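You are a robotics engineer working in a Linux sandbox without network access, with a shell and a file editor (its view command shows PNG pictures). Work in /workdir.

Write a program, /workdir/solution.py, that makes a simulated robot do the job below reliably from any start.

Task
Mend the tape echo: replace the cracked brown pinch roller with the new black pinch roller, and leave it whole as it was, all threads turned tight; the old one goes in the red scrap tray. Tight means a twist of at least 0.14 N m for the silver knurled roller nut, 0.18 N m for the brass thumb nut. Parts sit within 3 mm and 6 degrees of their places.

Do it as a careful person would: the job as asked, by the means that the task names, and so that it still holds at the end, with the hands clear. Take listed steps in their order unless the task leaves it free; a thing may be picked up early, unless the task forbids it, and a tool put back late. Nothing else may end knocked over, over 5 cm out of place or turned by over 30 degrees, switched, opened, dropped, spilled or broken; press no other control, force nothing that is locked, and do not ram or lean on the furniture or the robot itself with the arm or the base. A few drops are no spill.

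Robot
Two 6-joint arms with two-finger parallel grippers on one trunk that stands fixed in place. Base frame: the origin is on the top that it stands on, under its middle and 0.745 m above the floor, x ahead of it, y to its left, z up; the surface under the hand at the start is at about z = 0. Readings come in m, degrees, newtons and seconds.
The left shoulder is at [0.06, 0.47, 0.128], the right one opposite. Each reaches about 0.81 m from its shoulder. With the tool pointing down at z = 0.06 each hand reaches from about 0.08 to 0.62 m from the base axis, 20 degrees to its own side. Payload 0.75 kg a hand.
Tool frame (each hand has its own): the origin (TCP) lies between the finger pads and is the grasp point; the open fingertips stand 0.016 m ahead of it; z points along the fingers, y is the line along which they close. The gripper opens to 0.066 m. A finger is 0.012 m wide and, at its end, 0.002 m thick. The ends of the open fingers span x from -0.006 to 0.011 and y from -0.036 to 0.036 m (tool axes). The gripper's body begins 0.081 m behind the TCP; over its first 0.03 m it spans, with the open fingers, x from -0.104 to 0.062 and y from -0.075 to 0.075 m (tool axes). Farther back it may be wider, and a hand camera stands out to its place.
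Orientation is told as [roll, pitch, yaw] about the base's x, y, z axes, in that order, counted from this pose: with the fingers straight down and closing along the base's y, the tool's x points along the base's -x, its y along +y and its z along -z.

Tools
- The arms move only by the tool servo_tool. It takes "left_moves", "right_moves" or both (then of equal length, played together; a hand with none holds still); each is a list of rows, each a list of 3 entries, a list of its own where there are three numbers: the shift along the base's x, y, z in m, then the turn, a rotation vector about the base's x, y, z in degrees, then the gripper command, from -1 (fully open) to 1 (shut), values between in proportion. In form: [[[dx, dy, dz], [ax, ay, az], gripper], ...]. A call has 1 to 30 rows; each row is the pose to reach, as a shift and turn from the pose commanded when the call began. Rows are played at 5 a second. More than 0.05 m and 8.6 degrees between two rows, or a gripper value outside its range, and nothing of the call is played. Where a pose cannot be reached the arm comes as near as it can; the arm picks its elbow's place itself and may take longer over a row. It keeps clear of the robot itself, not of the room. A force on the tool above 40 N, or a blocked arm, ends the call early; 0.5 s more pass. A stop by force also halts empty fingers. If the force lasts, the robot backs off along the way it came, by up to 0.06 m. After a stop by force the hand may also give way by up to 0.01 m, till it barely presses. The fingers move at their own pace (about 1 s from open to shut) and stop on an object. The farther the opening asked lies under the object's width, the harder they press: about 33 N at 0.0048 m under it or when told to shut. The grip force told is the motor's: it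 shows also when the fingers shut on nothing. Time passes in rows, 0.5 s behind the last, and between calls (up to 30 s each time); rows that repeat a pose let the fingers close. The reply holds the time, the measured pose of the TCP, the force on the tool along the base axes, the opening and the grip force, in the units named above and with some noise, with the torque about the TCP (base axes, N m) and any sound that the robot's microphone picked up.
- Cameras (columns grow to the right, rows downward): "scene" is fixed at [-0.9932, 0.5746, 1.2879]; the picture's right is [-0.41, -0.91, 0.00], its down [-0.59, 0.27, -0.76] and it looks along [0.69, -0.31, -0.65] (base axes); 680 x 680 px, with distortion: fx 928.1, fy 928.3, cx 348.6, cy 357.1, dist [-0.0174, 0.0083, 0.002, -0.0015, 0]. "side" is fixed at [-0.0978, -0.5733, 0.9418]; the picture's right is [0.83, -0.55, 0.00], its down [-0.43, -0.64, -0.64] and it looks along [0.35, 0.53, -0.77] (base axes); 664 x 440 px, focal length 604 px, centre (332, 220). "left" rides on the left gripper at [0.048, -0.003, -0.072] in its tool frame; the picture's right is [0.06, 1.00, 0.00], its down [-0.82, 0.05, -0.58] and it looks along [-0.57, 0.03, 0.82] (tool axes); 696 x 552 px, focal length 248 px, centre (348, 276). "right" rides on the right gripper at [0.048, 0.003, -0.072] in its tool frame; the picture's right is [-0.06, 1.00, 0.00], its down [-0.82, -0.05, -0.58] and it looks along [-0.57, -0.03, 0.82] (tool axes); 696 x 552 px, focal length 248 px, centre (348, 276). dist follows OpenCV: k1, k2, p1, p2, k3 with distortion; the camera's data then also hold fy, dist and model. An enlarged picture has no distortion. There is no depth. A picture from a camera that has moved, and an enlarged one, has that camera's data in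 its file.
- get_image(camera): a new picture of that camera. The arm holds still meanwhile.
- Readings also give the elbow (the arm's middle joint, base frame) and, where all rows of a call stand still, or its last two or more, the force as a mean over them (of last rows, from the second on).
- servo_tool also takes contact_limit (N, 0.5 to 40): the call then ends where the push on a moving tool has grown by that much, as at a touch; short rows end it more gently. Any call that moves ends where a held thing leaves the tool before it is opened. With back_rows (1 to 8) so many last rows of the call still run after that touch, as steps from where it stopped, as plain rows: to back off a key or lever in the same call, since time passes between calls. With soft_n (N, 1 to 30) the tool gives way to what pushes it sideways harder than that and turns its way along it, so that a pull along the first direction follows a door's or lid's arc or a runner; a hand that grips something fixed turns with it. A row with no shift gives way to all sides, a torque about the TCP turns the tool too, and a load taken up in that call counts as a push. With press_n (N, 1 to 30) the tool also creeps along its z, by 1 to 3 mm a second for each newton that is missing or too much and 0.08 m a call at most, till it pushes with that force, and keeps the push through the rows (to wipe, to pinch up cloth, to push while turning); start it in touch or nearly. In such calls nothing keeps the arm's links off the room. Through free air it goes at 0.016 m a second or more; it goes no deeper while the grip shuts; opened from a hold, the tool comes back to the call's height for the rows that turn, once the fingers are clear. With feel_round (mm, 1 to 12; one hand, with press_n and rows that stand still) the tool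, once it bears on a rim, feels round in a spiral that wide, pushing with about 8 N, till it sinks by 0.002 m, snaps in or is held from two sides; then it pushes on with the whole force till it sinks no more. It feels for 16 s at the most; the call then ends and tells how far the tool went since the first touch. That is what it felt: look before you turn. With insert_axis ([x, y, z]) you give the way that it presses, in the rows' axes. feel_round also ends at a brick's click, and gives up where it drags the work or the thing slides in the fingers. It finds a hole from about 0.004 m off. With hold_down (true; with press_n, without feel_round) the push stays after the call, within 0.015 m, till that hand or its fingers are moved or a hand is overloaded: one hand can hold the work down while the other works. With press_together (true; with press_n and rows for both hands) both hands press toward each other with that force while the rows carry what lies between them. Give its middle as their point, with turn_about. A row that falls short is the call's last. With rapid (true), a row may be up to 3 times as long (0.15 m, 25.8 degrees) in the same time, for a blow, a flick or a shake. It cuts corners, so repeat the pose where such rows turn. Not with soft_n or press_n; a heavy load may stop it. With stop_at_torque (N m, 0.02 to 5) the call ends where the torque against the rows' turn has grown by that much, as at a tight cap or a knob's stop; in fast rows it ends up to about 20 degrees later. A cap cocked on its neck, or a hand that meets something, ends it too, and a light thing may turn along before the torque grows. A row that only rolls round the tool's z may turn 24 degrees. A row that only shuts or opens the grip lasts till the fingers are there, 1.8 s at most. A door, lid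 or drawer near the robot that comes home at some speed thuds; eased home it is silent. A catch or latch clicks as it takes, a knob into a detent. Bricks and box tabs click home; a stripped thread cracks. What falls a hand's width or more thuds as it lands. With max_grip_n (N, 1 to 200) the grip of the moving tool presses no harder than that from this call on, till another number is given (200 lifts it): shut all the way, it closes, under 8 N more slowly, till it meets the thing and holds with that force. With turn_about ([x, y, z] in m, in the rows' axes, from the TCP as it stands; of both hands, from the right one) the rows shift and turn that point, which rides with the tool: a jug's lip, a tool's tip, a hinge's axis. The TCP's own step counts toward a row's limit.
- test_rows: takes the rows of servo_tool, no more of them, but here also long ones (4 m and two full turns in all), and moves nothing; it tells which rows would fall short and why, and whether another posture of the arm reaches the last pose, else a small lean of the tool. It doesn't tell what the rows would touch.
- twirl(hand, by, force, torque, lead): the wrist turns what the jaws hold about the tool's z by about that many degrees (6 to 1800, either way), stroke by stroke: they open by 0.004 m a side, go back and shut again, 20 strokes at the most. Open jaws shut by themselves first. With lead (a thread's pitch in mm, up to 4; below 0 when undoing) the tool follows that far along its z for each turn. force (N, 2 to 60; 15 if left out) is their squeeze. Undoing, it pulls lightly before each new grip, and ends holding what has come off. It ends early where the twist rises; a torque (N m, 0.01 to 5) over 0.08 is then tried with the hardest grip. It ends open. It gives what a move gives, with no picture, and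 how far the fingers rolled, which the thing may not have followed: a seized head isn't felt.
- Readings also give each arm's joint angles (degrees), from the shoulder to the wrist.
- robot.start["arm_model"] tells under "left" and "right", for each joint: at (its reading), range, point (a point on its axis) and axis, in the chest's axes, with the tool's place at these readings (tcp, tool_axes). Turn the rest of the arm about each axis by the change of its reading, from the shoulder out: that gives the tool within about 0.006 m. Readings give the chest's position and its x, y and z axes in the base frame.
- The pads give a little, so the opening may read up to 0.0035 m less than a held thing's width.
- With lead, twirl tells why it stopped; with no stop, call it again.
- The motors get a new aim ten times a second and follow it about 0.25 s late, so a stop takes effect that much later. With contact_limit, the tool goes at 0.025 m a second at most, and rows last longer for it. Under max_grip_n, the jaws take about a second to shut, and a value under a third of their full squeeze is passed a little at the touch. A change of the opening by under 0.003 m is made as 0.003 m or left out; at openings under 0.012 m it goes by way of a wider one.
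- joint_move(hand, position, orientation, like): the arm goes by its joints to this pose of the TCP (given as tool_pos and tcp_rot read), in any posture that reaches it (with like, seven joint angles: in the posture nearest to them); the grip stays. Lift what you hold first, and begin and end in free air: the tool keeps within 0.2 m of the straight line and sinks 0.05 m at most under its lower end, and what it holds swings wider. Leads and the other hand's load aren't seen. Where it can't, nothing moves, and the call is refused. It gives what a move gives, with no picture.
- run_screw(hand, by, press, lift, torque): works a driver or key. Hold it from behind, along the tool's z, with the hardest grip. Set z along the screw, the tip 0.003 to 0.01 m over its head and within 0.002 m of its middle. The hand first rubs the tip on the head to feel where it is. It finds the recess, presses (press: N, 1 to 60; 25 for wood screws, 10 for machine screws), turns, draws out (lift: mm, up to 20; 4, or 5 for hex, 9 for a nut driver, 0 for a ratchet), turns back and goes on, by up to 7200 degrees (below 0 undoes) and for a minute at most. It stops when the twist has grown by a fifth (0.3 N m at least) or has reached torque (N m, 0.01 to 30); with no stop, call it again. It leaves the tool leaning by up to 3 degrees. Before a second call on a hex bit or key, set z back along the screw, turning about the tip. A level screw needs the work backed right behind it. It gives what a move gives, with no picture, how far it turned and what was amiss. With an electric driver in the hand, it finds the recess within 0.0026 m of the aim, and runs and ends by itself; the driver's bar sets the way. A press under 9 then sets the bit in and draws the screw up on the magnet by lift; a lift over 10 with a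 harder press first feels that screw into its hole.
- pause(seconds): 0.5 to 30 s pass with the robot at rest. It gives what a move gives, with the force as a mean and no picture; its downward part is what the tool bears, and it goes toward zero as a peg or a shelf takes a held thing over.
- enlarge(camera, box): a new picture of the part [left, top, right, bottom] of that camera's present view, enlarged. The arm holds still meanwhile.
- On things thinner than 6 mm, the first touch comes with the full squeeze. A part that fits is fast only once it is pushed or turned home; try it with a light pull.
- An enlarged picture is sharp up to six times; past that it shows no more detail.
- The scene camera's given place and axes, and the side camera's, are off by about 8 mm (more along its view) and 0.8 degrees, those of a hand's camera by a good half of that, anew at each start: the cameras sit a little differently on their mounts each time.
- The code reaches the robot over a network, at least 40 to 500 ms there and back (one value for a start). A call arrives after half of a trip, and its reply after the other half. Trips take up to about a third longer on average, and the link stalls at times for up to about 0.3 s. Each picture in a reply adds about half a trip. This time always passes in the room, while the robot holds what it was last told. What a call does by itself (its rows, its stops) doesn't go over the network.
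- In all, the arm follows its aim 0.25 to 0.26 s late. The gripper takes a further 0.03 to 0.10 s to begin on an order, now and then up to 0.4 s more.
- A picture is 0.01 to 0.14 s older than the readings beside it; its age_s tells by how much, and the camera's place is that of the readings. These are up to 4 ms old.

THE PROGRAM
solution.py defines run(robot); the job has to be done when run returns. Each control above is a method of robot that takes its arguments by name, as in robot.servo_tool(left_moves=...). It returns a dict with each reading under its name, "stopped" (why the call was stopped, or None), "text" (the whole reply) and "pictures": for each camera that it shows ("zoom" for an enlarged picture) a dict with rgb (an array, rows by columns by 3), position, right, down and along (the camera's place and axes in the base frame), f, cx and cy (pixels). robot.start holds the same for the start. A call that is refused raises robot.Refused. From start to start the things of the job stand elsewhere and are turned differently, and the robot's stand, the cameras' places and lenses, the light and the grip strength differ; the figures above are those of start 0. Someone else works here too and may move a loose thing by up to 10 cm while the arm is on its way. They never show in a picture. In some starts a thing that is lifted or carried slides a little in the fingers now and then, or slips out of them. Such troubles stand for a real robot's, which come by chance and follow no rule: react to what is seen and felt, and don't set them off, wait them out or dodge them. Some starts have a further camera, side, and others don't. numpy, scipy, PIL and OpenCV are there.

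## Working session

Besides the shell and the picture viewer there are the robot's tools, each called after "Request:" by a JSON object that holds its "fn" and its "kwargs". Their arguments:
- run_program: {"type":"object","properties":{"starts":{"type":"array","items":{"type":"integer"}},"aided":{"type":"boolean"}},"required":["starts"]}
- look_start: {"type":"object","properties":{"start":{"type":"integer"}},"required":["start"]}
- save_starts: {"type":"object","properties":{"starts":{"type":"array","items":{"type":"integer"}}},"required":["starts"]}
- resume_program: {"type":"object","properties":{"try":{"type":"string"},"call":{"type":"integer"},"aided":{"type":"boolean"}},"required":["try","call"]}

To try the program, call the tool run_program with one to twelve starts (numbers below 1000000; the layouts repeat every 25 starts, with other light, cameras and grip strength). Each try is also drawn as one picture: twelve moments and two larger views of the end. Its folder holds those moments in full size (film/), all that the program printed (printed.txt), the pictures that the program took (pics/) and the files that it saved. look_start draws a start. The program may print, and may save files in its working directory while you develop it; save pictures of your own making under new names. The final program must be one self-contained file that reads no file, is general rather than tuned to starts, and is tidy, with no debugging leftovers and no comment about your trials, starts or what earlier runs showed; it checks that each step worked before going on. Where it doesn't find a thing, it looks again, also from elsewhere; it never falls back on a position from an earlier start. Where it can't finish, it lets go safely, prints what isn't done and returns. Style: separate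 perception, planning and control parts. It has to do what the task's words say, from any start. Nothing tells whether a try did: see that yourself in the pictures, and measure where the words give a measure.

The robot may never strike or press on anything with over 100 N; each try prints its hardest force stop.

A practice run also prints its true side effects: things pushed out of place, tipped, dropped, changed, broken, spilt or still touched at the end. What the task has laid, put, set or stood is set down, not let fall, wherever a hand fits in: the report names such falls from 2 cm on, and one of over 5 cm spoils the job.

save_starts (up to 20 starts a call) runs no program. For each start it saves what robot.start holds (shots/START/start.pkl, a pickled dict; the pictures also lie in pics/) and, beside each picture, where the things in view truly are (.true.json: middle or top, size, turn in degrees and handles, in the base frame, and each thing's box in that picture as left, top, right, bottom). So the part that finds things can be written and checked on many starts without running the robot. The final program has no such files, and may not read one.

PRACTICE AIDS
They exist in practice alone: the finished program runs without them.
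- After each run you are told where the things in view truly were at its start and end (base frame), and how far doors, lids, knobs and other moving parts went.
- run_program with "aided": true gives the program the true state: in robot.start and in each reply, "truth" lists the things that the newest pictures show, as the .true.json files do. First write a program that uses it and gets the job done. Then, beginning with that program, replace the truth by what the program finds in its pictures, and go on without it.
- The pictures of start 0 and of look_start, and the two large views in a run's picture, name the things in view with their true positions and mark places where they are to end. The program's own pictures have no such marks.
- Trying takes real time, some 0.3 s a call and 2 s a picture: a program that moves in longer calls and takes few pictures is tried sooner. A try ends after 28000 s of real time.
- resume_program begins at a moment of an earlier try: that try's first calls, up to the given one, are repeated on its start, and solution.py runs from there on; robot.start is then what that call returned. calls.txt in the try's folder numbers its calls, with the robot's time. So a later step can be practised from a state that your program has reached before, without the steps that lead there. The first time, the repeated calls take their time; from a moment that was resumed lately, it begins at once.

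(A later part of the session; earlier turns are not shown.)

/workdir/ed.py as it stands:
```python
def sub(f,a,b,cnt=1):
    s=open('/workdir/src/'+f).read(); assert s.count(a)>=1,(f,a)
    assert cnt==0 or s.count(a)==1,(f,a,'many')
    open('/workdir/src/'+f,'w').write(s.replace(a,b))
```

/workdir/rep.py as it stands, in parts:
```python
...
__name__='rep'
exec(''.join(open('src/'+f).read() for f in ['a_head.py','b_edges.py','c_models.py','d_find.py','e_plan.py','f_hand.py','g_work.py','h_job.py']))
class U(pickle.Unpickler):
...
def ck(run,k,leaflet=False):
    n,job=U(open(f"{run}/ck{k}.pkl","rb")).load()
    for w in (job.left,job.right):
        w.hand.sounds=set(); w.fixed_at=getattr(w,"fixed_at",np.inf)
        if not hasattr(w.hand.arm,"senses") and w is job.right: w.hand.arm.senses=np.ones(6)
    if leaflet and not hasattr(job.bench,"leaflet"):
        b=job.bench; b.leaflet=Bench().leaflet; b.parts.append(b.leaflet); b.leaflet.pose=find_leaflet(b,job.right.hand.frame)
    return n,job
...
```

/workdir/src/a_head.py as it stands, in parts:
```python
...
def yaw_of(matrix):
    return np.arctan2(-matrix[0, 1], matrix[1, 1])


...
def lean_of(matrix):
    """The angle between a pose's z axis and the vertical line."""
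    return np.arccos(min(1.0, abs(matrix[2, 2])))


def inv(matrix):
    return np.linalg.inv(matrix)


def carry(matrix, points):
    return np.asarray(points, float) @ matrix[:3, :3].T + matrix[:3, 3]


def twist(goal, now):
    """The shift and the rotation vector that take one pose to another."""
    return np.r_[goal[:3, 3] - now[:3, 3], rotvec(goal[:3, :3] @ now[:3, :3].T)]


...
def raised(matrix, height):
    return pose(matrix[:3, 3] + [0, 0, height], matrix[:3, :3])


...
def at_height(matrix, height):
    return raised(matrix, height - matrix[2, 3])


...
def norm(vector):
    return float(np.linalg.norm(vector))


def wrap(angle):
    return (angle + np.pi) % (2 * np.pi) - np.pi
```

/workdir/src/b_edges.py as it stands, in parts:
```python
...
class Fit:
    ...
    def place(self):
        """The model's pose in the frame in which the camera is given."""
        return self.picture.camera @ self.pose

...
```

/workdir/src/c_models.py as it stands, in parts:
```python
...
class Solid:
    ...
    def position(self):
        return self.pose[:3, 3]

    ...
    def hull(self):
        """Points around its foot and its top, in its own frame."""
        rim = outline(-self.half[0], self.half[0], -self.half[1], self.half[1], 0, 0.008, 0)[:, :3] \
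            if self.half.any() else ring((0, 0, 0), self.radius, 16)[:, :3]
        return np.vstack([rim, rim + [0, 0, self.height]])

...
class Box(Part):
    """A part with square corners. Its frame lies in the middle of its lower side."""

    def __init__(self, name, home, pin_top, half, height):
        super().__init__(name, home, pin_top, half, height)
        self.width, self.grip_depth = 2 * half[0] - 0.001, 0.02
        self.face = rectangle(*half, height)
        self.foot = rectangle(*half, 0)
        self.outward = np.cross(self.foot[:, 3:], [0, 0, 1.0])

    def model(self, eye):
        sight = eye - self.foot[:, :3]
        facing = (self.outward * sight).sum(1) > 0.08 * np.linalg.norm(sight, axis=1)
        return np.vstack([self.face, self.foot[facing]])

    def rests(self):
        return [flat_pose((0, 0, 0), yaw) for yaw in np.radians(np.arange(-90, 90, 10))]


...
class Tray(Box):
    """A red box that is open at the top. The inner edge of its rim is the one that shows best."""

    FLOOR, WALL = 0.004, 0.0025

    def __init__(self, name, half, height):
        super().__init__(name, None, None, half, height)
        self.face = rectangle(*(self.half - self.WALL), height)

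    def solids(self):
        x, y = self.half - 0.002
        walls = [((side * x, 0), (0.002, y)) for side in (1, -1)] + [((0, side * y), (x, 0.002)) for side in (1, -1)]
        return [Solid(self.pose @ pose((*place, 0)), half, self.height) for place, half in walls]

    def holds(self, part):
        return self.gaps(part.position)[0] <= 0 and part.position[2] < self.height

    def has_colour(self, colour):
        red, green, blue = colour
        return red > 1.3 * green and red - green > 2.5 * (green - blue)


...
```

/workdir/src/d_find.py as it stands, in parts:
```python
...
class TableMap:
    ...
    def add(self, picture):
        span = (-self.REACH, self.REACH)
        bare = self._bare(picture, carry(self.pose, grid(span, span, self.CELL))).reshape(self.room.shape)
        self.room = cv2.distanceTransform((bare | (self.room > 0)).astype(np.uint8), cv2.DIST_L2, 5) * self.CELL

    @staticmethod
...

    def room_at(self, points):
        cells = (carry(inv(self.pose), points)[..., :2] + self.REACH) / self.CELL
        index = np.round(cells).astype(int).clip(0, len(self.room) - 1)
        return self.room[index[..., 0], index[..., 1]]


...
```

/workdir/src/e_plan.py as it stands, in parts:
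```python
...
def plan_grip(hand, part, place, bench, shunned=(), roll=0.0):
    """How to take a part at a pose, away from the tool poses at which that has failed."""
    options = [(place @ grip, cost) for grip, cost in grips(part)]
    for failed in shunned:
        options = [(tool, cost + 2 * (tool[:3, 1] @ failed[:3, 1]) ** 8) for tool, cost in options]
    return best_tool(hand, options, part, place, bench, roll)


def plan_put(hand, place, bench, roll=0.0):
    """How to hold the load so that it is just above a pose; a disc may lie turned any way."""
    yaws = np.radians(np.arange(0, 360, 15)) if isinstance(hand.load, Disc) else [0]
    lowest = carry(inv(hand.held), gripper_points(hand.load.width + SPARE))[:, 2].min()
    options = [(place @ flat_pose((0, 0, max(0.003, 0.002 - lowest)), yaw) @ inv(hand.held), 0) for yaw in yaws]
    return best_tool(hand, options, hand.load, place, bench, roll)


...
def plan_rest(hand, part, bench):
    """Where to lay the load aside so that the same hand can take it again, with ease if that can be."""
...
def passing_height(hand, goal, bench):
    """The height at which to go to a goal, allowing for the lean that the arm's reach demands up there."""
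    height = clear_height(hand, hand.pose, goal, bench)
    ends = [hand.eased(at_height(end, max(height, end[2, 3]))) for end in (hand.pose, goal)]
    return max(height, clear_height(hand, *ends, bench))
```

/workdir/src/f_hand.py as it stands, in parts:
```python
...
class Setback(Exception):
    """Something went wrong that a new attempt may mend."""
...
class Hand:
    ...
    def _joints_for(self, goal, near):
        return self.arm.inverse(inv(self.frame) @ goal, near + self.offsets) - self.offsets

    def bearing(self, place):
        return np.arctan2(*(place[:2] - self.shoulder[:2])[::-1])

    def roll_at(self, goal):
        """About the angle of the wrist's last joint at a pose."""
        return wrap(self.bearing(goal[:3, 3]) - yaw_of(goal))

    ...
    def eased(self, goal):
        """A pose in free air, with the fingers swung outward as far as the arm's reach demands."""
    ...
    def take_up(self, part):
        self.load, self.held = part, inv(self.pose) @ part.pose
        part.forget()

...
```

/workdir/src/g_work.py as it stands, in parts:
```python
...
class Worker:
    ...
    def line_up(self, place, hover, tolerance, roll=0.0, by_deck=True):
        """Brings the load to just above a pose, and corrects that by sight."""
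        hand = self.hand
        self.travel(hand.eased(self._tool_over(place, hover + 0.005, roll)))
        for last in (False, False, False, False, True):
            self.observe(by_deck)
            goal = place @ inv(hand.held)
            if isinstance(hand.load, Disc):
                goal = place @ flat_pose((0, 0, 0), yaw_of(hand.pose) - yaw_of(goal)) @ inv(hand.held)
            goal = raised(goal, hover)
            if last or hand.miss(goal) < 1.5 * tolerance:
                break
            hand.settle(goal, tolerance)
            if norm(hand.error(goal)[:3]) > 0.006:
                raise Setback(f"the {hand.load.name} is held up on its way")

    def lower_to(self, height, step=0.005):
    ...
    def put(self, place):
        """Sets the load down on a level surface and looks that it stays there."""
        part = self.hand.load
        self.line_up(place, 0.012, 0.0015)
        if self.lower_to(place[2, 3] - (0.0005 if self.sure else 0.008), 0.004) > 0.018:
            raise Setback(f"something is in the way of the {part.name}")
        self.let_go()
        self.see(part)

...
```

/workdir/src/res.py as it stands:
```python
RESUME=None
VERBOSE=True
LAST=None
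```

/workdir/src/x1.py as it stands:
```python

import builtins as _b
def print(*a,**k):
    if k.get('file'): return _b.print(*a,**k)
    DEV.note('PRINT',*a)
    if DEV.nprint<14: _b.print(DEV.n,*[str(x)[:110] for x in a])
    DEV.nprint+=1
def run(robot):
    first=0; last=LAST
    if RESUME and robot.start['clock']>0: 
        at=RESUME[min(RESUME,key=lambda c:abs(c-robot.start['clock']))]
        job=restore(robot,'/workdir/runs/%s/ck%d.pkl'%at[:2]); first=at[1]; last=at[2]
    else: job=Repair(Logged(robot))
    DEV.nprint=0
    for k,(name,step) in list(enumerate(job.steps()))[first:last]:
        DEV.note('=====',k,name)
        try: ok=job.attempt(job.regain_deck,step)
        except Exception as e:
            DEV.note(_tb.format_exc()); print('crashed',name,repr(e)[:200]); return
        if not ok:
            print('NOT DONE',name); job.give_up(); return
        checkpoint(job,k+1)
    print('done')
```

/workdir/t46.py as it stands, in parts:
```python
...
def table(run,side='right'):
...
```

```bash
cd /workdir && grep -H "PRINT" runs/0{27,30,34}_*/trace.txt | grep -v "done$" | sed -E 's/runs.(0..)_start([0-9]+).trace.txt:([0-9]+) [0-9]+s +PRINT (Setback: )?/\1_\2 /' | cut -c1-70 | uniq -c | awk '{$1=$1};1' | paste -sd';' | fold -w 220
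```

```text
2 027_10 the fingers are not in sight;1 027_10 stopped in row 1 (right hand): the force on the tool passed its;1 027_10 the silver roller nut has tipped in the fingers;1 027_10 the lid is not where it was;1 027_10 the li
d slipped out of the fingers;1 027_10 the tape echo is not where it was;2 027_10 the tape echo is not in sight;1 027_10 NOT DONE fit the lid;10 027_10 the tape echo is not in sight;1 027_15 the right brass thumb nut slip
ped out of the fingers;1 027_17 the new roller is not where it was;1 027_17 the head cover is not in its place;1 027_19 the head cover is not in its place;1 027_19 the left brass thumb nut does not go on;2 027_19 the lef
t brass thumb nut has tipped in the fingers;1 027_25 the tape echo is not where it was;1 027_5 the old roller is not where it was;4 027_5 the left hand has no way to take the old roller;1 027_5 NOT DONE put the old rolle
r in the scrap tray;1 030_28 the left brass thumb nut has tipped in the fingers;4 030_28 there is no room to lay the left brass thumb nut aside;1 030_28 NOT DONE fit the left brass thumb nut;5 030_28 there is no room to 
lay the left brass thumb nut aside;1 030_29 the new roller is not where it was;1 030_30 the fingers did not close on the left brass thumb nut;1 030_35 the right brass thumb nut slipped out of the fingers;4 030_35 the rig
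ht hand has no way to take the right brass thumb nut;1 030_35 NOT DONE fit the right brass thumb nut;1 030_37 stopped in row 1 (right hand): the held thing left the tool; th;5 030_43 the fingers met something at the new 
roller;1 030_43 NOT DONE fit the new roller;1 034_58 the left brass thumb nut slipped out of the fingers;1 034_63 stopped in row 9 (right hand): the held thing left the tool; th;9 034_63 something is in the way of the ol
d roller;1 034_63 NOT DONE put the old roller in the scrap tray;4 034_68 the tape echo is not where it was;1 034_68 the lid slipped out of the fingers;2 034_68 the lid is not where it was;2 034_68 the fingers did not clo
se on the lid;1 034_68 NOT DONE fit the lid
```

```bash
cd /workdir && cat > e36.py <<'E'
from ed import sub
sub('c_models.py','''    """A part with square corners. Its frame lies in the middle of its lower side."""

''','''    """A part with square corners. Its frame lies in the middle of its lower side."""

    TELLING_SHARE = 0.8

''')
sub('c_models.py','''    FLOOR, WALL = 0.004, 0.0025
''','''    FLOOR, WALL, TELLING_SHARE = 0.004, 0.0025, 0.68
''')
sub('d_find.py','''        self.room = cv2.distanceTransform((bare | (self.room > 0)).astype(np.uint8), cv2.DIST_L2, 5) * self.CELL
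''','''        self._measure(bare | (self.room > 0))

    def strike(self, points):
        """Notes that the table is not bare at some places."""
        self.room[self._cells(points)] = 0
        self._measure(self.room > 0)

    def _measure(self, bare):
        self.room = cv2.distanceTransform(bare.astype(np.uint8), cv2.DIST_L2, 5) * self.CELL
''')
sub('d_find.py','''    def room_at(self, points):
        cells = (carry(inv(self.pose), points)[..., :2] + self.REACH) / self.CELL
        index = np.round(cells).astype(int).clip(0, len(self.room) - 1)
        return self.room[index[..., 0], index[..., 1]]
''','''    def _cells(self, points):
        cells = (carry(inv(self.pose), points)[..., :2] + self.REACH) / self.CELL
        index = np.round(cells).astype(int).clip(0, len(self.room) - 1)
        return index[..., 0], index[..., 1]

    def room_at(self, points):
        return self.room[self._cells(points)]
''')
sub('g_work.py','''                raise Setback(f"the {hand.load.name} is held up on its way")
''','''                raise self._obstacle_at(place)

    def _obstacle_at(self, place):
        """Notes that the load cannot be laid at a place, and gives that as a setback."""
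        self.bench.table.strike(carry(place, self.hand.load.hull()))
        return Setback(f"something is in the way of the {self.hand.load.name}")
''')
sub('g_work.py','''            raise Setback(f"something is in the way of the {part.name}")
''','''            raise self._obstacle_at(place)
''')
E
python3 e36.py && ./build.sh dev.py res.py x1.py && python3 -c "import solution" && cat > t89.py <<'E'
from rep import *
import glob,time
seen=set()
for run in sorted(glob.glob('runs/03[04]_*'))[::-1]:
    lay=int(run.split('start')[1])%25
    if lay in seen: continue
    try: n,job=ck(run,5); n6,job6=ck(run,6)
    except Exception as e: continue
    seen.add(lay)
    h=job.right.hand; b=job.bench; lid=b.lid
    g=plan_grip(h,lid,lid.pose,b)
    h.command=-0.68; h.reply['right_gripper_width']=.055
    h.joints=h._joints_for(g[0],np.array([wrap(h.bearing(g[0][:3,3])-yaw_of(h.frame)),0,1.4,0,1.5,h.roll_at(g[0])]))
    h.take_up(lid)
    t0=time.time(); place=plan_rest(h,lid,b); t1=time.time()
    put=plan_put(h,place,b); H=passing_height(h,raised(put[0],.017),b); t2=time.time()
    again=plan_grip(h,lid,place,b)
    e=[int(np.degrees(norm(twist(h.eased(at_height(t,H)),at_height(t,H))[3:]))) for t in (g[0],put[0])]
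    print(lay,run[5:],'lean %.0f cost %.2f'%(np.degrees(lean_of(g[0])),g[1]),np.round(place[:2,3]*1e3),np.round(job6.bench.lid.position[:2]*1e3),'again %.2f H %.0f'%(again[1],H*1e3),e,'%.1f %.2f'%(t1-t0,t2-t1))
E
python3 t89.py | sort -n
```

```text
0 034_start50 lean 20 cost 0.83 [ 169. -374.] [ 170. -386.] again 0.54 H 233 [0, 0] 0.4 0.04
1 030_start26 lean 20 cost 0.68 [-212.  -62.] [-209.  -61.] again 0.76 H 233 [0, 0] 0.3 0.03
2 030_start27 lean 20 cost 0.62 [-209. -432.] [-210. -434.] again 0.67 H 233 [0, 0] 0.3 0.05
3 034_start53 lean 20 cost 0.78 [ 134. -369.] [ 136. -370.] again 0.65 H 233 [0, 0] 0.6 0.04
4 030_start29 lean 20 cost 0.58 [-150. -303.] [-175. -340.] again 0.54 H 233 [0, 0] 0.5 0.04
5 030_start30 lean 20 cost 0.73 [   8. -484.] [   7. -484.] again 0.63 H 233 [0, 0] 0.3 0.05
6 034_start56 lean 20 cost 0.66 [-121. -463.] [ -71. -463.] again 0.72 H 233 [0, 0] 0.4 0.05
7 034_start57 lean 20 cost 0.59 [-195.   -3.] [-195.   -5.] again 0.64 H 233 [0, 0] 0.4 0.03
8 034_start58 lean 20 cost 0.67 [ -68. -411.] [ -65. -412.] again 0.89 H 233 [0, 0] 0.7 0.04
9 030_start34 lean 20 cost 0.70 [ -80. -447.] [ -78. -447.] again 0.62 H 233 [0, 0] 0.3 0.05
10 034_start60 lean 20 cost 0.73 [-240.   27.] [-240.   27.] again 0.86 H 233 [0, 0] 0.3 0.03
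11 034_start61 lean 20 cost 0.61 [-190.   -0.] [-191.    1.] again 0.68 H 233 [0, 0] 0.3 0.03
12 030_start37 lean 20 cost 0.80 [ 170. -426.] [ 169. -425.] again 0.77 H 233 [0, 0] 0.5 0.04
13 034_start63 lean 20 cost 0.76 [ 109. -459.] [ 100. -459.] again 0.67 H 233 [0, 0] 0.3 0.04
14 030_start39 lean 20 cost 0.64 [-201.    2.] [-201.    3.] again 0.73 H 233 [0, 0] 0.3 0.03
15 034_start65 lean 20 cost 0.68 [ -91. -431.] [ -89. -431.] again 0.61 H 233 [0, 0] 0.3 0.04
16 030_start41 lean 20 cost 0.82 [ 180. -362.] [ 181. -361.] again 0.54 H 233 [0, 0] 0.4 0.04
17 034_start67 lean 20 cost 0.73 [  25. -427.] [  25. -427.] again 0.65 H 233 [0, 0] 0.4 0.04
18 034_start68 lean 20 cost 0.65 [180.  -0.] [182.   0.] again 0.61 H 240 [0, 14] 0.5 0.05
19 034_start69 lean 20 cost 0.73 [-191. -123.] [-191. -124.] again 0.82 H 233 [0, 0] 0.4 0.03
```

```bash
cd /workdir && cp -r src old/src_035; df -h /workdir | tail -1; du -sh runs
```

```text
/dev/vda        252G  7.0G   75G   9% /
5.0G	runs
```

Request:
{"fn": "run_program", "kwargs": {"starts": [76,77,78,79,80,84,85,87,88,89,91,93]}}

```text
start 76: the program ran to its end; ended at 1399 s after 808 calls; force stops 0; side effects: none; picture: runs/035_start76/film.png
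truly, at the start (base frame, m): tape echo deck middle [0.275, -0.13, 0.069], turned -80.0 degrees; new black pinch roller middle [0.253, -0.448, 0.017], turned -53.0 degrees; green deck lid middle [0.298, -0.126, 0.109], turned -80.0 degrees; brass thumb nut middle [0.285, -0.051, 0.13], turned -80.0 degrees; brass thumb nut middle [0.311, -0.201, 0.131], turned -80.0 degrees; echo scrap top [0.232, 0.162, 0.004], turned -75.0 degrees; yellow tour t-shirt middle [0.357, 0.486, 0.031], its own corners (two of the hem, then the upper outer ends) [[0.368, 0.454, 0.009], [0.375, 0.48, 0.001], [0.443, 0.544, 0.001], [0.257, 0.458, 0.002]], the middle of its top edge [0.34, 0.529, 0.002], 21% lying open; spare part board middle [0.232, -0.421, 0.009], turned -105.0 degrees; tape echo leaflet middle [0.593, -0.345, 0.133], turned -93.0 degrees
truly, at the end (base frame, m): tape echo deck middle [0.275, -0.13, 0.069], turned -80.0 degrees; new black pinch roller middle [0.302, -0.149, 0.081], turned -10.0 degrees; white spacer collar middle [0.302, -0.149, 0.093], turned -7.0 degrees; green deck lid middle [0.298, -0.126, 0.109], turned -80.0 degrees; silver knurled roller nut middle [0.302, -0.149, 0.104], turned -3.0 degrees; brass thumb nut middle [0.286, -0.051, 0.131], turned -49.0 degrees; brass thumb nut middle [0.311, -0.201, 0.131], turned -26.0 degrees; cracked brown pinch roller middle [0.234, 0.162, 0.011], turned -70.0 degrees; echo scrap top [0.232, 0.161, 0.004], turned -75.0 degrees; yellow tour t-shirt middle [0.357, 0.486, 0.031], its own corners (two of the hem, then the upper outer ends) [[0.368, 0.454, 0.009], [0.375, 0.48, 0.001], [0.443, 0.544, 0.001], [0.257, 0.458, 0.002]], the middle of its top edge [0.34, 0.529, 0.002], 21% lying open; spare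 part board middle [0.231, -0.42, 0.009], turned -105.0 degrees; tape echo leaflet middle [0.593, -0.345, 0.133], turned -93.0 degrees; red scrap tray middle [0.232, 0.161, 0.015], turned -75.0 degrees
808 done

start 77: the program ran to its end; ended at 1434 s after 760 calls; force stops 0; side effects: none; picture: runs/035_start77/film.png
truly, at the start (base frame, m): tape echo deck middle [0.206, -0.133, 0.069], turned -54.0 degrees; new black pinch roller middle [0.295, -0.347, 0.012], turned 110.0 degrees; green deck lid middle [0.226, -0.118, 0.109], turned -54.0 degrees; brass thumb nut middle [0.181, -0.057, 0.13], turned -54.0 degrees; brass thumb nut middle [0.271, -0.18, 0.131], turned -54.0 degrees; echo scrap top [0.222, 0.119, 0.004], turned -95.0 degrees; yellow tour t-shirt middle [0.357, 0.486, 0.031], its own corners (two of the hem, then the upper outer ends) [[0.368, 0.454, 0.009], [0.375, 0.48, 0.001], [0.443, 0.544, 0.001], [0.257, 0.458, 0.002]], the middle of its top edge [0.34, 0.529, 0.002], 21% lying open; tape echo leaflet middle [0.512, -0.323, 0.133], turned -83.0 degrees; spare part board middle [0.245, -0.4, 0.009], turned -90.0 degrees
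truly, at the end (base frame, m): tape echo deck middle [0.207, -0.132, 0.069], turned -54.0 degrees; new black pinch roller middle [0.24, -0.138, 0.081], turned -175.0 degrees; white spacer collar middle [0.24, -0.138, 0.093], turned -76.0 degrees; green deck lid middle [0.226, -0.119, 0.109], turned -54.0 degrees; silver knurled roller nut middle [0.24, -0.138, 0.104], turned 4.0 degrees; brass thumb nut middle [0.181, -0.057, 0.131], turned 6.0 degrees; brass thumb nut middle [0.271, -0.18, 0.131], turned -14.0 degrees; cracked brown pinch roller middle [0.224, 0.117, 0.011], turned -85.0 degrees; echo scrap top [0.223, 0.117, 0.004], turned -95.0 degrees; yellow tour t-shirt middle [0.357, 0.486, 0.031], its own corners (two of the hem, then the upper outer ends) [[0.368, 0.454, 0.009], [0.375, 0.48, 0.001], [0.443, 0.544, 0.001], [0.257, 0.458, 0.002]], the middle of its top edge [0.34, 0.529, 0.002], 21% lying open; spare part board middle [0.245, -0.4, 0.009], turned -90.0 degrees; tape echo leaflet middle [0.512, -0.323, 0.133], turned -83.0 degrees; red scrap tray middle [0.223, 0.117, 0.015], turned -95.0 degrees
760 done

start 78: the program ran to its end; ended at 1541 s after 861 calls; force stops 0; side effects: none; picture: runs/035_start78/film.png
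truly, at the start (base frame, m): tape echo deck middle [0.26, -0.183, 0.069], turned -112.0 degrees; new black pinch roller middle [0.196, -0.452, 0.014], turned 72.0 degrees; green deck lid middle [0.282, -0.192, 0.109], turned -112.0 degrees; brass thumb nut middle [0.311, -0.121, 0.13], turned -112.0 degrees; brass thumb nut middle [0.254, -0.263, 0.131], turned -112.0 degrees; echo scrap top [0.216, 0.141, 0.004], turned -75.0 degrees; yellow tour t-shirt middle [0.357, 0.486, 0.031], its own corners (two of the hem, then the upper outer ends) [[0.368, 0.454, 0.009], [0.375, 0.48, 0.001], [0.443, 0.544, 0.001], [0.257, 0.458, 0.002]], the middle of its top edge [0.34, 0.529, 0.002], 21% lying open; spare part board middle [0.242, -0.405, 0.009], turned -85.0 degrees; tape echo leaflet middle [0.574, -0.387, 0.133], turned -102.0 degrees
truly, at the end (base frame, m): tape echo deck middle [0.26, -0.183, 0.069], turned -112.0 degrees; new black pinch roller middle [0.273, -0.215, 0.081], turned -134.0 degrees; white spacer collar middle [0.274, -0.214, 0.093], turned -106.0 degrees; green deck lid middle [0.282, -0.191, 0.109], turned -112.0 degrees; silver knurled roller nut middle [0.273, -0.215, 0.104], turned -46.0 degrees; brass thumb nut middle [0.311, -0.122, 0.131], turned -60.0 degrees; brass thumb nut middle [0.254, -0.263, 0.131], turned -53.0 degrees; cracked brown pinch roller middle [0.219, 0.137, 0.011], turned -103.0 degrees; echo scrap top [0.217, 0.14, 0.004], turned -75.0 degrees; yellow tour t-shirt middle [0.357, 0.486, 0.031], its own corners (two of the hem, then the upper outer ends) [[0.368, 0.454, 0.009], [0.375, 0.48, 0.001], [0.443, 0.544, 0.001], [0.257, 0.458, 0.002]], the middle of its top edge [0.34, 0.529, 0.002], 21% lying open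; spare part board middle [0.242, -0.405, 0.009], turned -85.0 degrees; tape echo leaflet middle [0.574, -0.387, 0.133], turned -102.0 degrees; red scrap tray middle [0.217, 0.14, 0.015], turned -75.0 degrees
861 done

start 79: the program ran to its end; ended at 1462 s after 884 calls; force stops 0; side effects: none; picture: runs/035_start79/film.png
truly, at the start (base frame, m): tape echo deck middle [0.28, -0.169, 0.069], turned -55.0 degrees; new black pinch roller middle [0.196, -0.458, 0.014], turned -8.0 degrees; green deck lid middle [0.3, -0.155, 0.109], turned -55.0 degrees; brass thumb nut middle [0.256, -0.093, 0.13], turned -55.0 degrees; brass thumb nut middle [0.344, -0.217, 0.131], turned -55.0 degrees; echo scrap top [0.228, 0.145, 0.004], turned -77.0 degrees; yellow tour t-shirt middle [0.357, 0.486, 0.031], its own corners (two of the hem, then the upper outer ends) [[0.368, 0.454, 0.009], [0.375, 0.48, 0.001], [0.443, 0.544, 0.001], [0.257, 0.458, 0.002]], the middle of its top edge [0.34, 0.529, 0.002], 21% lying open; spare part board middle [0.224, -0.414, 0.009], turned -103.0 degrees; tape echo leaflet middle [0.573, -0.382, 0.133], turned -88.0 degrees
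truly, at the end (base frame, m): tape echo deck middle [0.28, -0.169, 0.069], turned -55.0 degrees; new black pinch roller middle [0.313, -0.175, 0.081], turned 37.0 degrees; white spacer collar middle [0.314, -0.175, 0.093], turned -92.0 degrees; green deck lid middle [0.301, -0.155, 0.109], turned -55.0 degrees; silver knurled roller nut middle [0.314, -0.175, 0.104], turned -6.0 degrees; brass thumb nut middle [0.257, -0.093, 0.13], turned -3.0 degrees; brass thumb nut middle [0.344, -0.217, 0.131], turned -11.0 degrees; cracked brown pinch roller middle [0.226, 0.144, 0.011], turned -112.0 degrees; echo scrap top [0.228, 0.144, 0.004], turned -77.0 degrees; yellow tour t-shirt middle [0.357, 0.486, 0.031], its own corners (two of the hem, then the upper outer ends) [[0.368, 0.454, 0.009], [0.375, 0.48, 0.001], [0.443, 0.544, 0.001], [0.257, 0.458, 0.002]], the middle of its top edge [0.34, 0.529, 0.002], 21% lying open; spare part board middle [0.224, -0.414, 0.009], turned -103.0 degrees; tape echo leaflet middle [0.573, -0.382, 0.133], turned -88.0 degrees; red scrap tray middle [0.228, 0.144, 0.015], turned -77.0 degrees
884 done

start 80: the program ran to its end; ended at 1577 s after 769 calls; force stops 0; side effects: none; picture: runs/035_start80/film.png
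truly, at the start (base frame, m): tape echo deck middle [0.227, -0.108, 0.069], turned -90.0 degrees; new black pinch roller middle [0.259, -0.389, 0.017], turned -48.0 degrees; green deck lid middle [0.251, -0.107, 0.109], turned -90.0 degrees; brass thumb nut middle [0.251, -0.031, 0.13], turned -90.0 degrees; brass thumb nut middle [0.252, -0.183, 0.131], turned -90.0 degrees; echo scrap top [0.211, 0.135, 0.004], turned -116.0 degrees; yellow tour t-shirt middle [0.357, 0.486, 0.031], its own corners (two of the hem, then the upper outer ends) [[0.368, 0.454, 0.009], [0.375, 0.48, 0.001], [0.443, 0.544, 0.001], [0.257, 0.458, 0.002]], the middle of its top edge [0.34, 0.529, 0.002], 21% lying open; spare part board middle [0.244, -0.351, 0.009], turned -116.0 degrees; tape echo leaflet middle [0.523, -0.36, 0.133], turned -83.0 degrees; red scrap tray middle [0.211, 0.135, 0.015], turned -116.0 degrees
truly, at the end (base frame, m): tape echo deck middle [0.227, -0.108, 0.069], turned -90.0 degrees; new black pinch roller middle [0.251, -0.131, 0.081], turned -9.0 degrees; white spacer collar middle [0.252, -0.132, 0.093], turned -95.0 degrees; green deck lid middle [0.25, -0.106, 0.109], turned -90.0 degrees; silver knurled roller nut middle [0.252, -0.131, 0.104], turned -49.0 degrees; brass thumb nut middle [0.251, -0.031, 0.131], turned -44.0 degrees; brass thumb nut middle [0.252, -0.183, 0.131], turned -7.0 degrees; cracked brown pinch roller middle [0.209, 0.134, 0.011], turned -92.0 degrees; echo scrap top [0.211, 0.134, 0.004], turned -116.0 degrees; yellow tour t-shirt middle [0.357, 0.486, 0.031], its own corners (two of the hem, then the upper outer ends) [[0.368, 0.454, 0.009], [0.375, 0.48, 0.001], [0.443, 0.544, 0.001], [0.257, 0.458, 0.002]], the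 middle of its top edge [0.34, 0.529, 0.002], 21% lying open; spare part board middle [0.244, -0.351, 0.009], turned -116.0 degrees; tape echo leaflet middle [0.523, -0.36, 0.133], turned -83.0 degrees; red scrap tray middle [0.211, 0.134, 0.015], turned -116.0 degrees
769 done

start 84: the program ran to its end; ended at 1287 s after 762 calls; force stops 0; side effects: none; picture: runs/035_start84/film.png
truly, at the start (base frame, m): tape echo deck middle [0.208, -0.075, 0.069], turned -74.0 degrees; new black pinch roller middle [0.217, -0.332, 0.017], turned -130.0 degrees; green deck lid middle [0.231, -0.069, 0.109], turned -74.0 degrees; brass thumb nut middle [0.209, 0.004, 0.13], turned -74.0 degrees; brass thumb nut middle [0.252, -0.141, 0.131], turned -74.0 degrees; echo scrap top [0.151, 0.233, 0.004], turned -106.0 degrees; red scrap tray middle [0.151, 0.233, 0.015], turned -106.0 degrees; tape echo leaflet middle [0.469, -0.303, 0.133], turned -83.0 degrees; spare part board middle [0.189, -0.308, 0.009], turned -73.0 degrees
truly, at the end (base frame, m): tape echo deck middle [0.208, -0.075, 0.069], turned -74.0 degrees; new black pinch roller middle [0.237, -0.092, 0.081], turned -106.0 degrees; white spacer collar middle [0.237, -0.092, 0.093], turned -82.0 degrees; green deck lid middle [0.231, -0.068, 0.109], turned -73.0 degrees; silver knurled roller nut middle [0.237, -0.091, 0.104], turned -38.0 degrees; black head cover middle [0.231, -0.068, 0.093], turned -74.0 degrees; brass thumb nut middle [0.209, 0.005, 0.13], turned -26.0 degrees; brass thumb nut middle [0.252, -0.141, 0.131], turned -3.0 degrees; cracked brown pinch roller middle [0.152, 0.232, 0.011], turned -93.0 degrees; echo scrap top [0.151, 0.232, 0.004], turned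 -107.0 degrees; tape echo leaflet middle [0.469, -0.303, 0.133], turned -83.0 degrees; spare part board middle [0.189, -0.308, 0.009], turned -73.0 degrees; red scrap tray middle [0.151, 0.232, 0.015], turned -107.0 degrees
762 done

start 85: the program ran to its end; ended at 1552 s after 836 calls; force stops 0; side effects: none; picture: runs/035_start85/film.png
truly, at the start (base frame, m): tape echo deck middle [0.324, -0.22, 0.069], turned -110.0 degrees; new black pinch roller middle [0.243, -0.5, 0.015], turned 119.0 degrees; green deck lid middle [0.347, -0.229, 0.109], turned -110.0 degrees; brass thumb nut middle [0.373, -0.157, 0.13], turned -110.0 degrees; brass thumb nut middle [0.321, -0.3, 0.131], turned -110.0 degrees; echo scrap top [0.23, 0.077, 0.004], turned -105.0 degrees; yellow tour t-shirt middle [0.356, 0.436, 0.031], its own corners (two of the hem, then the upper outer ends) [[0.368, 0.404, 0.009], [0.375, 0.43, 0.001], [0.443, 0.494, 0.001], [0.257, 0.409, 0.002]], the middle of its top edge [0.34, 0.48, 0.002], 21% lying open; tape echo leaflet middle [0.571, -0.393, 0.133], turned -89.0 degrees; spare part board middle [0.245, -0.449, 0.009], turned -75.0 degrees
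truly, at the end (base frame, m): tape echo deck middle [0.324, -0.22, 0.069], turned -110.0 degrees; new black pinch roller middle [0.338, -0.251, 0.081], turned -172.0 degrees; white spacer collar middle [0.339, -0.251, 0.093], turned -94.0 degrees; green deck lid middle [0.347, -0.23, 0.109], turned -110.0 degrees; silver knurled roller nut middle [0.338, -0.251, 0.104], turned -56.0 degrees; brass thumb nut middle [0.373, -0.157, 0.13], turned -75.0 degrees; brass thumb nut middle [0.32, -0.3, 0.131], turned -79.0 degrees; cracked brown pinch roller middle [0.231, 0.073, 0.011], turned -121.0 degrees; echo scrap top [0.231, 0.076, 0.004], turned -105.0 degrees; yellow tour t-shirt middle [0.356, 0.436, 0.031], its own corners (two of the hem, then the upper outer ends) [[0.368, 0.404, 0.009], [0.375, 0.43, 0.001], [0.443, 0.494, 0.001], [0.257, 0.409, 0.002]], the middle of its top edge [0.34, 0.48, 0.002], 21% lying open; spare part board middle [0.245, -0.449, 0.009], turned -75.0 degrees; tape echo leaflet middle [0.571, -0.393, 0.133], turned -89.0 degrees
591 Setback: the head cover did not snap home
670 Setback: the right brass thumb nut slipped out of the fingers
836 done

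start 87: the program ran to its end; ended at 1554 s after 917 calls; force stops 0; side effects: none; picture: runs/035_start87/film.png
truly, at the start (base frame, m): tape echo deck middle [0.21, -0.06, 0.069], turned -104.0 degrees; new black pinch roller middle [0.228, -0.376, 0.014], turned 113.0 degrees; green deck lid middle [0.234, -0.066, 0.109], turned -104.0 degrees; brass thumb nut middle [0.252, 0.008, 0.13], turned -104.0 degrees; brass thumb nut middle [0.216, -0.14, 0.131], turned -104.0 degrees; echo scrap top [0.277, 0.208, 0.004], turned -67.0 degrees; red scrap tray middle [0.277, 0.208, 0.015], turned -67.0 degrees; spare part board middle [0.26, -0.328, 0.009], turned -65.0 degrees; tape echo leaflet middle [0.527, -0.374, 0.133], turned -78.0 degrees
truly, at the end (base frame, m): tape echo deck middle [0.21, -0.06, 0.069], turned -104.0 degrees; new black pinch roller middle [0.228, -0.089, 0.081], turned 94.0 degrees; green deck lid middle [0.233, -0.064, 0.109], turned -103.0 degrees; silver knurled roller nut middle [0.228, -0.089, 0.104], turned -73.0 degrees; black head cover middle [0.234, -0.066, 0.093], turned -104.0 degrees; brass thumb nut middle [0.252, 0.008, 0.13], turned -48.0 degrees; brass thumb nut middle [0.216, -0.139, 0.131], turned -40.0 degrees; cracked brown pinch roller middle [0.28, 0.208, 0.011], turned -82.0 degrees; echo scrap top [0.278, 0.207, 0.004], turned -67.0 degrees; yellow tour t-shirt middle [0.357, 0.536, 0.031], its own corners (two of the hem, then the upper outer ends) [[0.368, 0.504, 0.009], [0.375, 0.53, 0.001], [0.443, 0.594, 0.001], [0.257, 0.508, 0.002]], the middle of its top edge [0.34, 0.579, 0.002], 21% lying open; tape echo leaflet middle [0.527, -0.374, 0.133], turned -78.0 degrees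; spare part board middle [0.26, -0.328, 0.009], turned -65.0 degrees; red scrap tray middle [0.278, 0.207, 0.015], turned -67.0 degrees
805 Setback: the left brass thumb nut slipped out of the fingers
917 done

start 88: the program ran to its end; ended at 1242 s after 688 calls; force stops 0; side effects: none; picture: runs/035_start88/film.png
truly, at the start (base frame, m): tape echo deck middle [0.253, -0.157, 0.069], turned -102.0 degrees; new black pinch roller middle [0.231, -0.439, 0.017], turned -3.0 degrees; green deck lid middle [0.277, -0.162, 0.109], turned -102.0 degrees; brass thumb nut middle [0.293, -0.087, 0.13], turned -102.0 degrees; brass thumb nut middle [0.261, -0.236, 0.131], turned -102.0 degrees; echo scrap top [0.234, 0.099, 0.004], turned -53.0 degrees; tape echo leaflet middle [0.49, -0.378, 0.133], turned -89.0 degrees; yellow tour t-shirt middle [0.357, 0.436, 0.031], its own corners (two of the hem, then the upper outer ends) [[0.368, 0.404, 0.009], [0.375, 0.43, 0.001], [0.443, 0.494, 0.001], [0.257, 0.408, 0.002]], the middle of its top edge [0.34, 0.479, 0.002], 21% lying open; spare part board middle [0.239, -0.41, 0.009], turned -86.0 degrees
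truly, at the end (base frame, m): tape echo deck middle [0.253, -0.157, 0.069], turned -102.0 degrees; new black pinch roller middle [0.272, -0.185, 0.081], turned 68.0 degrees; white spacer collar middle [0.272, -0.185, 0.093], turned -123.0 degrees; green deck lid middle [0.276, -0.162, 0.109], turned -102.0 degrees; silver knurled roller nut middle [0.272, -0.185, 0.104], turned -47.0 degrees; black head cover middle [0.277, -0.162, 0.093], turned -102.0 degrees; brass thumb nut middle [0.293, -0.087, 0.13], turned -43.0 degrees; brass thumb nut middle [0.26, -0.236, 0.131], turned -50.0 degrees; cracked brown pinch roller middle [0.236, 0.098, 0.011], turned -98.0 degrees; echo scrap top [0.235, 0.097, 0.004], turned -53.0 degrees; yellow tour t-shirt middle [0.357, 0.436, 0.031], its own corners (two of the hem, then the upper outer ends) [[0.368, 0.404, 0.009], [0.375, 0.43, 0.001], [0.443, 0.494, 0.001], [0.257, 0.408, 0.002]], the middle of its top edge [0.34, 0.479, 0.002], 21% lying open; tape echo leaflet middle [0.49, -0.378, 0.133], turned -89.0 degrees; spare part board middle [0.239, -0.409, 0.009], turned -86.0 degrees; red scrap tray middle [0.235, 0.097, 0.015], turned -53.0 degrees
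688 done

start 89: the program ran to its end; ended at 1663 s after 800 calls; force stops 0; side effects: none; picture: runs/035_start89/film.png
truly, at the start (base frame, m): tape echo deck middle [0.303, -0.168, 0.069], turned -75.0 degrees; new black pinch roller middle [0.209, -0.421, 0.017], turned 159.0 degrees; green deck lid middle [0.327, -0.161, 0.109], turned -75.0 degrees; brass thumb nut middle [0.307, -0.088, 0.13], turned -75.0 degrees; brass thumb nut middle [0.346, -0.235, 0.131], turned -75.0 degrees; echo scrap top [0.267, 0.158, 0.004], turned -109.0 degrees; yellow tour t-shirt middle [0.357, 0.486, 0.031], its own corners (two of the hem, then the upper outer ends) [[0.368, 0.454, 0.009], [0.375, 0.48, 0.001], [0.443, 0.544, 0.001], [0.257, 0.458, 0.002]], the middle of its top edge [0.34, 0.529, 0.002], 21% lying open; tape echo leaflet middle [0.591, -0.346, 0.133], turned -89.0 degrees; spare part board middle [0.246, -0.414, 0.009], turned -99.0 degrees; red scrap tray middle [0.267, 0.158, 0.015], turned -109.0 degrees
truly, at the end (base frame, m): tape echo deck middle [0.304, -0.168, 0.069], turned -75.0 degrees; new black pinch roller middle [0.333, -0.185, 0.081], turned -177.0 degrees; white spacer collar middle [0.333, -0.185, 0.093], turned -99.0 degrees; green deck lid middle [0.327, -0.16, 0.109], turned -75.0 degrees; silver knurled roller nut middle [0.333, -0.185, 0.104], turned -11.0 degrees; brass thumb nut middle [0.308, -0.088, 0.13], turned -9.0 degrees; brass thumb nut middle [0.346, -0.235, 0.131], turned -21.0 degrees; cracked brown pinch roller middle [0.267, 0.158, 0.011], turned -73.0 degrees; echo scrap top [0.268, 0.157, 0.004], turned -109.0 degrees; yellow tour t-shirt middle [0.357, 0.486, 0.031], its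 own corners (two of the hem, then the upper outer ends) [[0.368, 0.454, 0.009], [0.375, 0.48, 0.001], [0.443, 0.544, 0.001], [0.257, 0.458, 0.002]], the middle of its top edge [0.34, 0.529, 0.002], 21% lying open; spare part board middle [0.246, -0.414, 0.009], turned -99.0 degrees; tape echo leaflet middle [0.591, -0.346, 0.133], turned -89.0 degrees; red scrap tray middle [0.268, 0.157, 0.015], turned -109.0 degrees
800 done

start 91: the program ran to its end; ended at 1632 s after 880 calls; force stops 0; side effects: none; picture: runs/035_start91/film.png
truly, at the start (base frame, m): tape echo deck middle [0.209, -0.078, 0.069], turned -110.0 degrees; new black pinch roller middle [0.293, -0.279, 0.015], turned 43.0 degrees; green deck lid middle [0.232, -0.086, 0.109], turned -110.0 degrees; brass thumb nut middle [0.257, -0.015, 0.13], turned -110.0 degrees; brass thumb nut middle [0.206, -0.158, 0.131], turned -110.0 degrees; echo scrap top [0.194, 0.219, 0.004], turned -70.0 degrees; spare part board middle [0.245, -0.3, 0.009], turned -90.0 degrees; red scrap tray middle [0.194, 0.219, 0.015], turned -70.0 degrees; tape echo leaflet middle [0.546, -0.34, 0.133], turned -96.0 degrees
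truly, at the end (base frame, m): tape echo deck middle [0.209, -0.079, 0.069], turned -110.0 degrees; new black pinch roller middle [0.224, -0.109, 0.081], turned -55.0 degrees; white spacer collar middle [0.224, -0.109, 0.093], turned -110.0 degrees; green deck lid middle [0.232, -0.086, 0.109], turned -110.0 degrees; black head cover middle [0.232, -0.087, 0.093], turned -110.0 degrees; brass thumb nut middle [0.257, -0.015, 0.13], turned -72.0 degrees; brass thumb nut middle [0.206, -0.158, 0.131], turned -36.0 degrees; cracked brown pinch roller middle [0.196, 0.219, 0.011], turned -95.0 degrees; echo scrap top [0.194, 0.218, 0.004], turned -70.0 degrees; yellow tour t-shirt middle [0.357, 0.586, 0.031], its own corners (two of the hem, then the upper outer ends) [[0.368, 0.554, 0.009], [0.375, 0.58, 0.001], [0.443, 0.644, 0.001], [0.257, 0.558, 0.002]], the middle of its top edge [0.34, 0.629, 0.002], 21% lying open; spare part board middle [0.245, -0.3, 0.009], turned -90.0 degrees; tape echo leaflet middle [0.546, -0.34, 0.133], turned -96.0 degrees; red scrap tray middle [0.194, 0.218, 0.015], turned -70.0 degrees
880 done

start 93: the program ran to its end; ended at 1741 s after 831 calls; force stops 0; side effects: none; picture: runs/035_start93/film.png
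truly, at the start (base frame, m): tape echo deck middle [0.189, -0.179, 0.069], turned -65.0 degrees; new black pinch roller middle [0.19, -0.421, 0.017], turned -145.0 degrees; green deck lid middle [0.211, -0.169, 0.109], turned -65.0 degrees; brass thumb nut middle [0.179, -0.1, 0.13], turned -65.0 degrees; brass thumb nut middle [0.244, -0.237, 0.131], turned -65.0 degrees; echo scrap top [0.204, 0.123, 0.004], turned -109.0 degrees; yellow tour t-shirt middle [0.356, 0.486, 0.031], its own corners (two of the hem, then the upper outer ends) [[0.368, 0.454, 0.009], [0.375, 0.48, 0.001], [0.443, 0.544, 0.001], [0.257, 0.459, 0.002]], the middle of its top edge [0.34, 0.53, 0.002], 21% lying open; spare part board middle [0.231, -0.403, 0.009], turned -88.0 degrees; tape echo leaflet middle [0.553, -0.421, 0.133], turned -101.0 degrees
truly, at the end (base frame, m): tape echo deck middle [0.189, -0.179, 0.069], turned -65.0 degrees; new black pinch roller middle [0.221, -0.191, 0.081], turned -74.0 degrees; white spacer collar middle [0.221, -0.191, 0.093], turned -87.0 degrees; green deck lid middle [0.211, -0.168, 0.109], turned -64.0 degrees; silver knurled roller nut middle [0.221, -0.19, 0.104], turned -19.0 degrees; black head cover middle [0.211, -0.169, 0.093], turned -65.0 degrees; brass thumb nut middle [0.179, -0.1, 0.13], turned -38.0 degrees; brass thumb nut middle [0.244, -0.237, 0.131], turned -27.0 degrees; cracked brown pinch roller middle [0.204, 0.122, 0.011], turned -97.0 degrees; echo scrap top [0.205, 0.122, 0.004], turned -109.0 degrees; yellow tour t-shirt middle [0.356, 0.486, 0.031], its own corners (two of the hem, then the upper outer ends) [[0.368, 0.454, 0.009], [0.375, 0.48, 0.001], [0.443, 0.544, 0.001], [0.257, 0.459, 0.002]], the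 middle of its top edge [0.34, 0.53, 0.002], 21% lying open; spare part board middle [0.231, -0.403, 0.009], turned -88.0 degrees; tape echo leaflet middle [0.553, -0.421, 0.133], turned -101.0 degrees; red scrap tray middle [0.205, 0.122, 0.015], turned -109.0 degrees
564 Setback: the lid slipped out of the fingers
585 Setback: the fingers met something at the lid
603 Setback: the fingers met something at the lid
831 done
```

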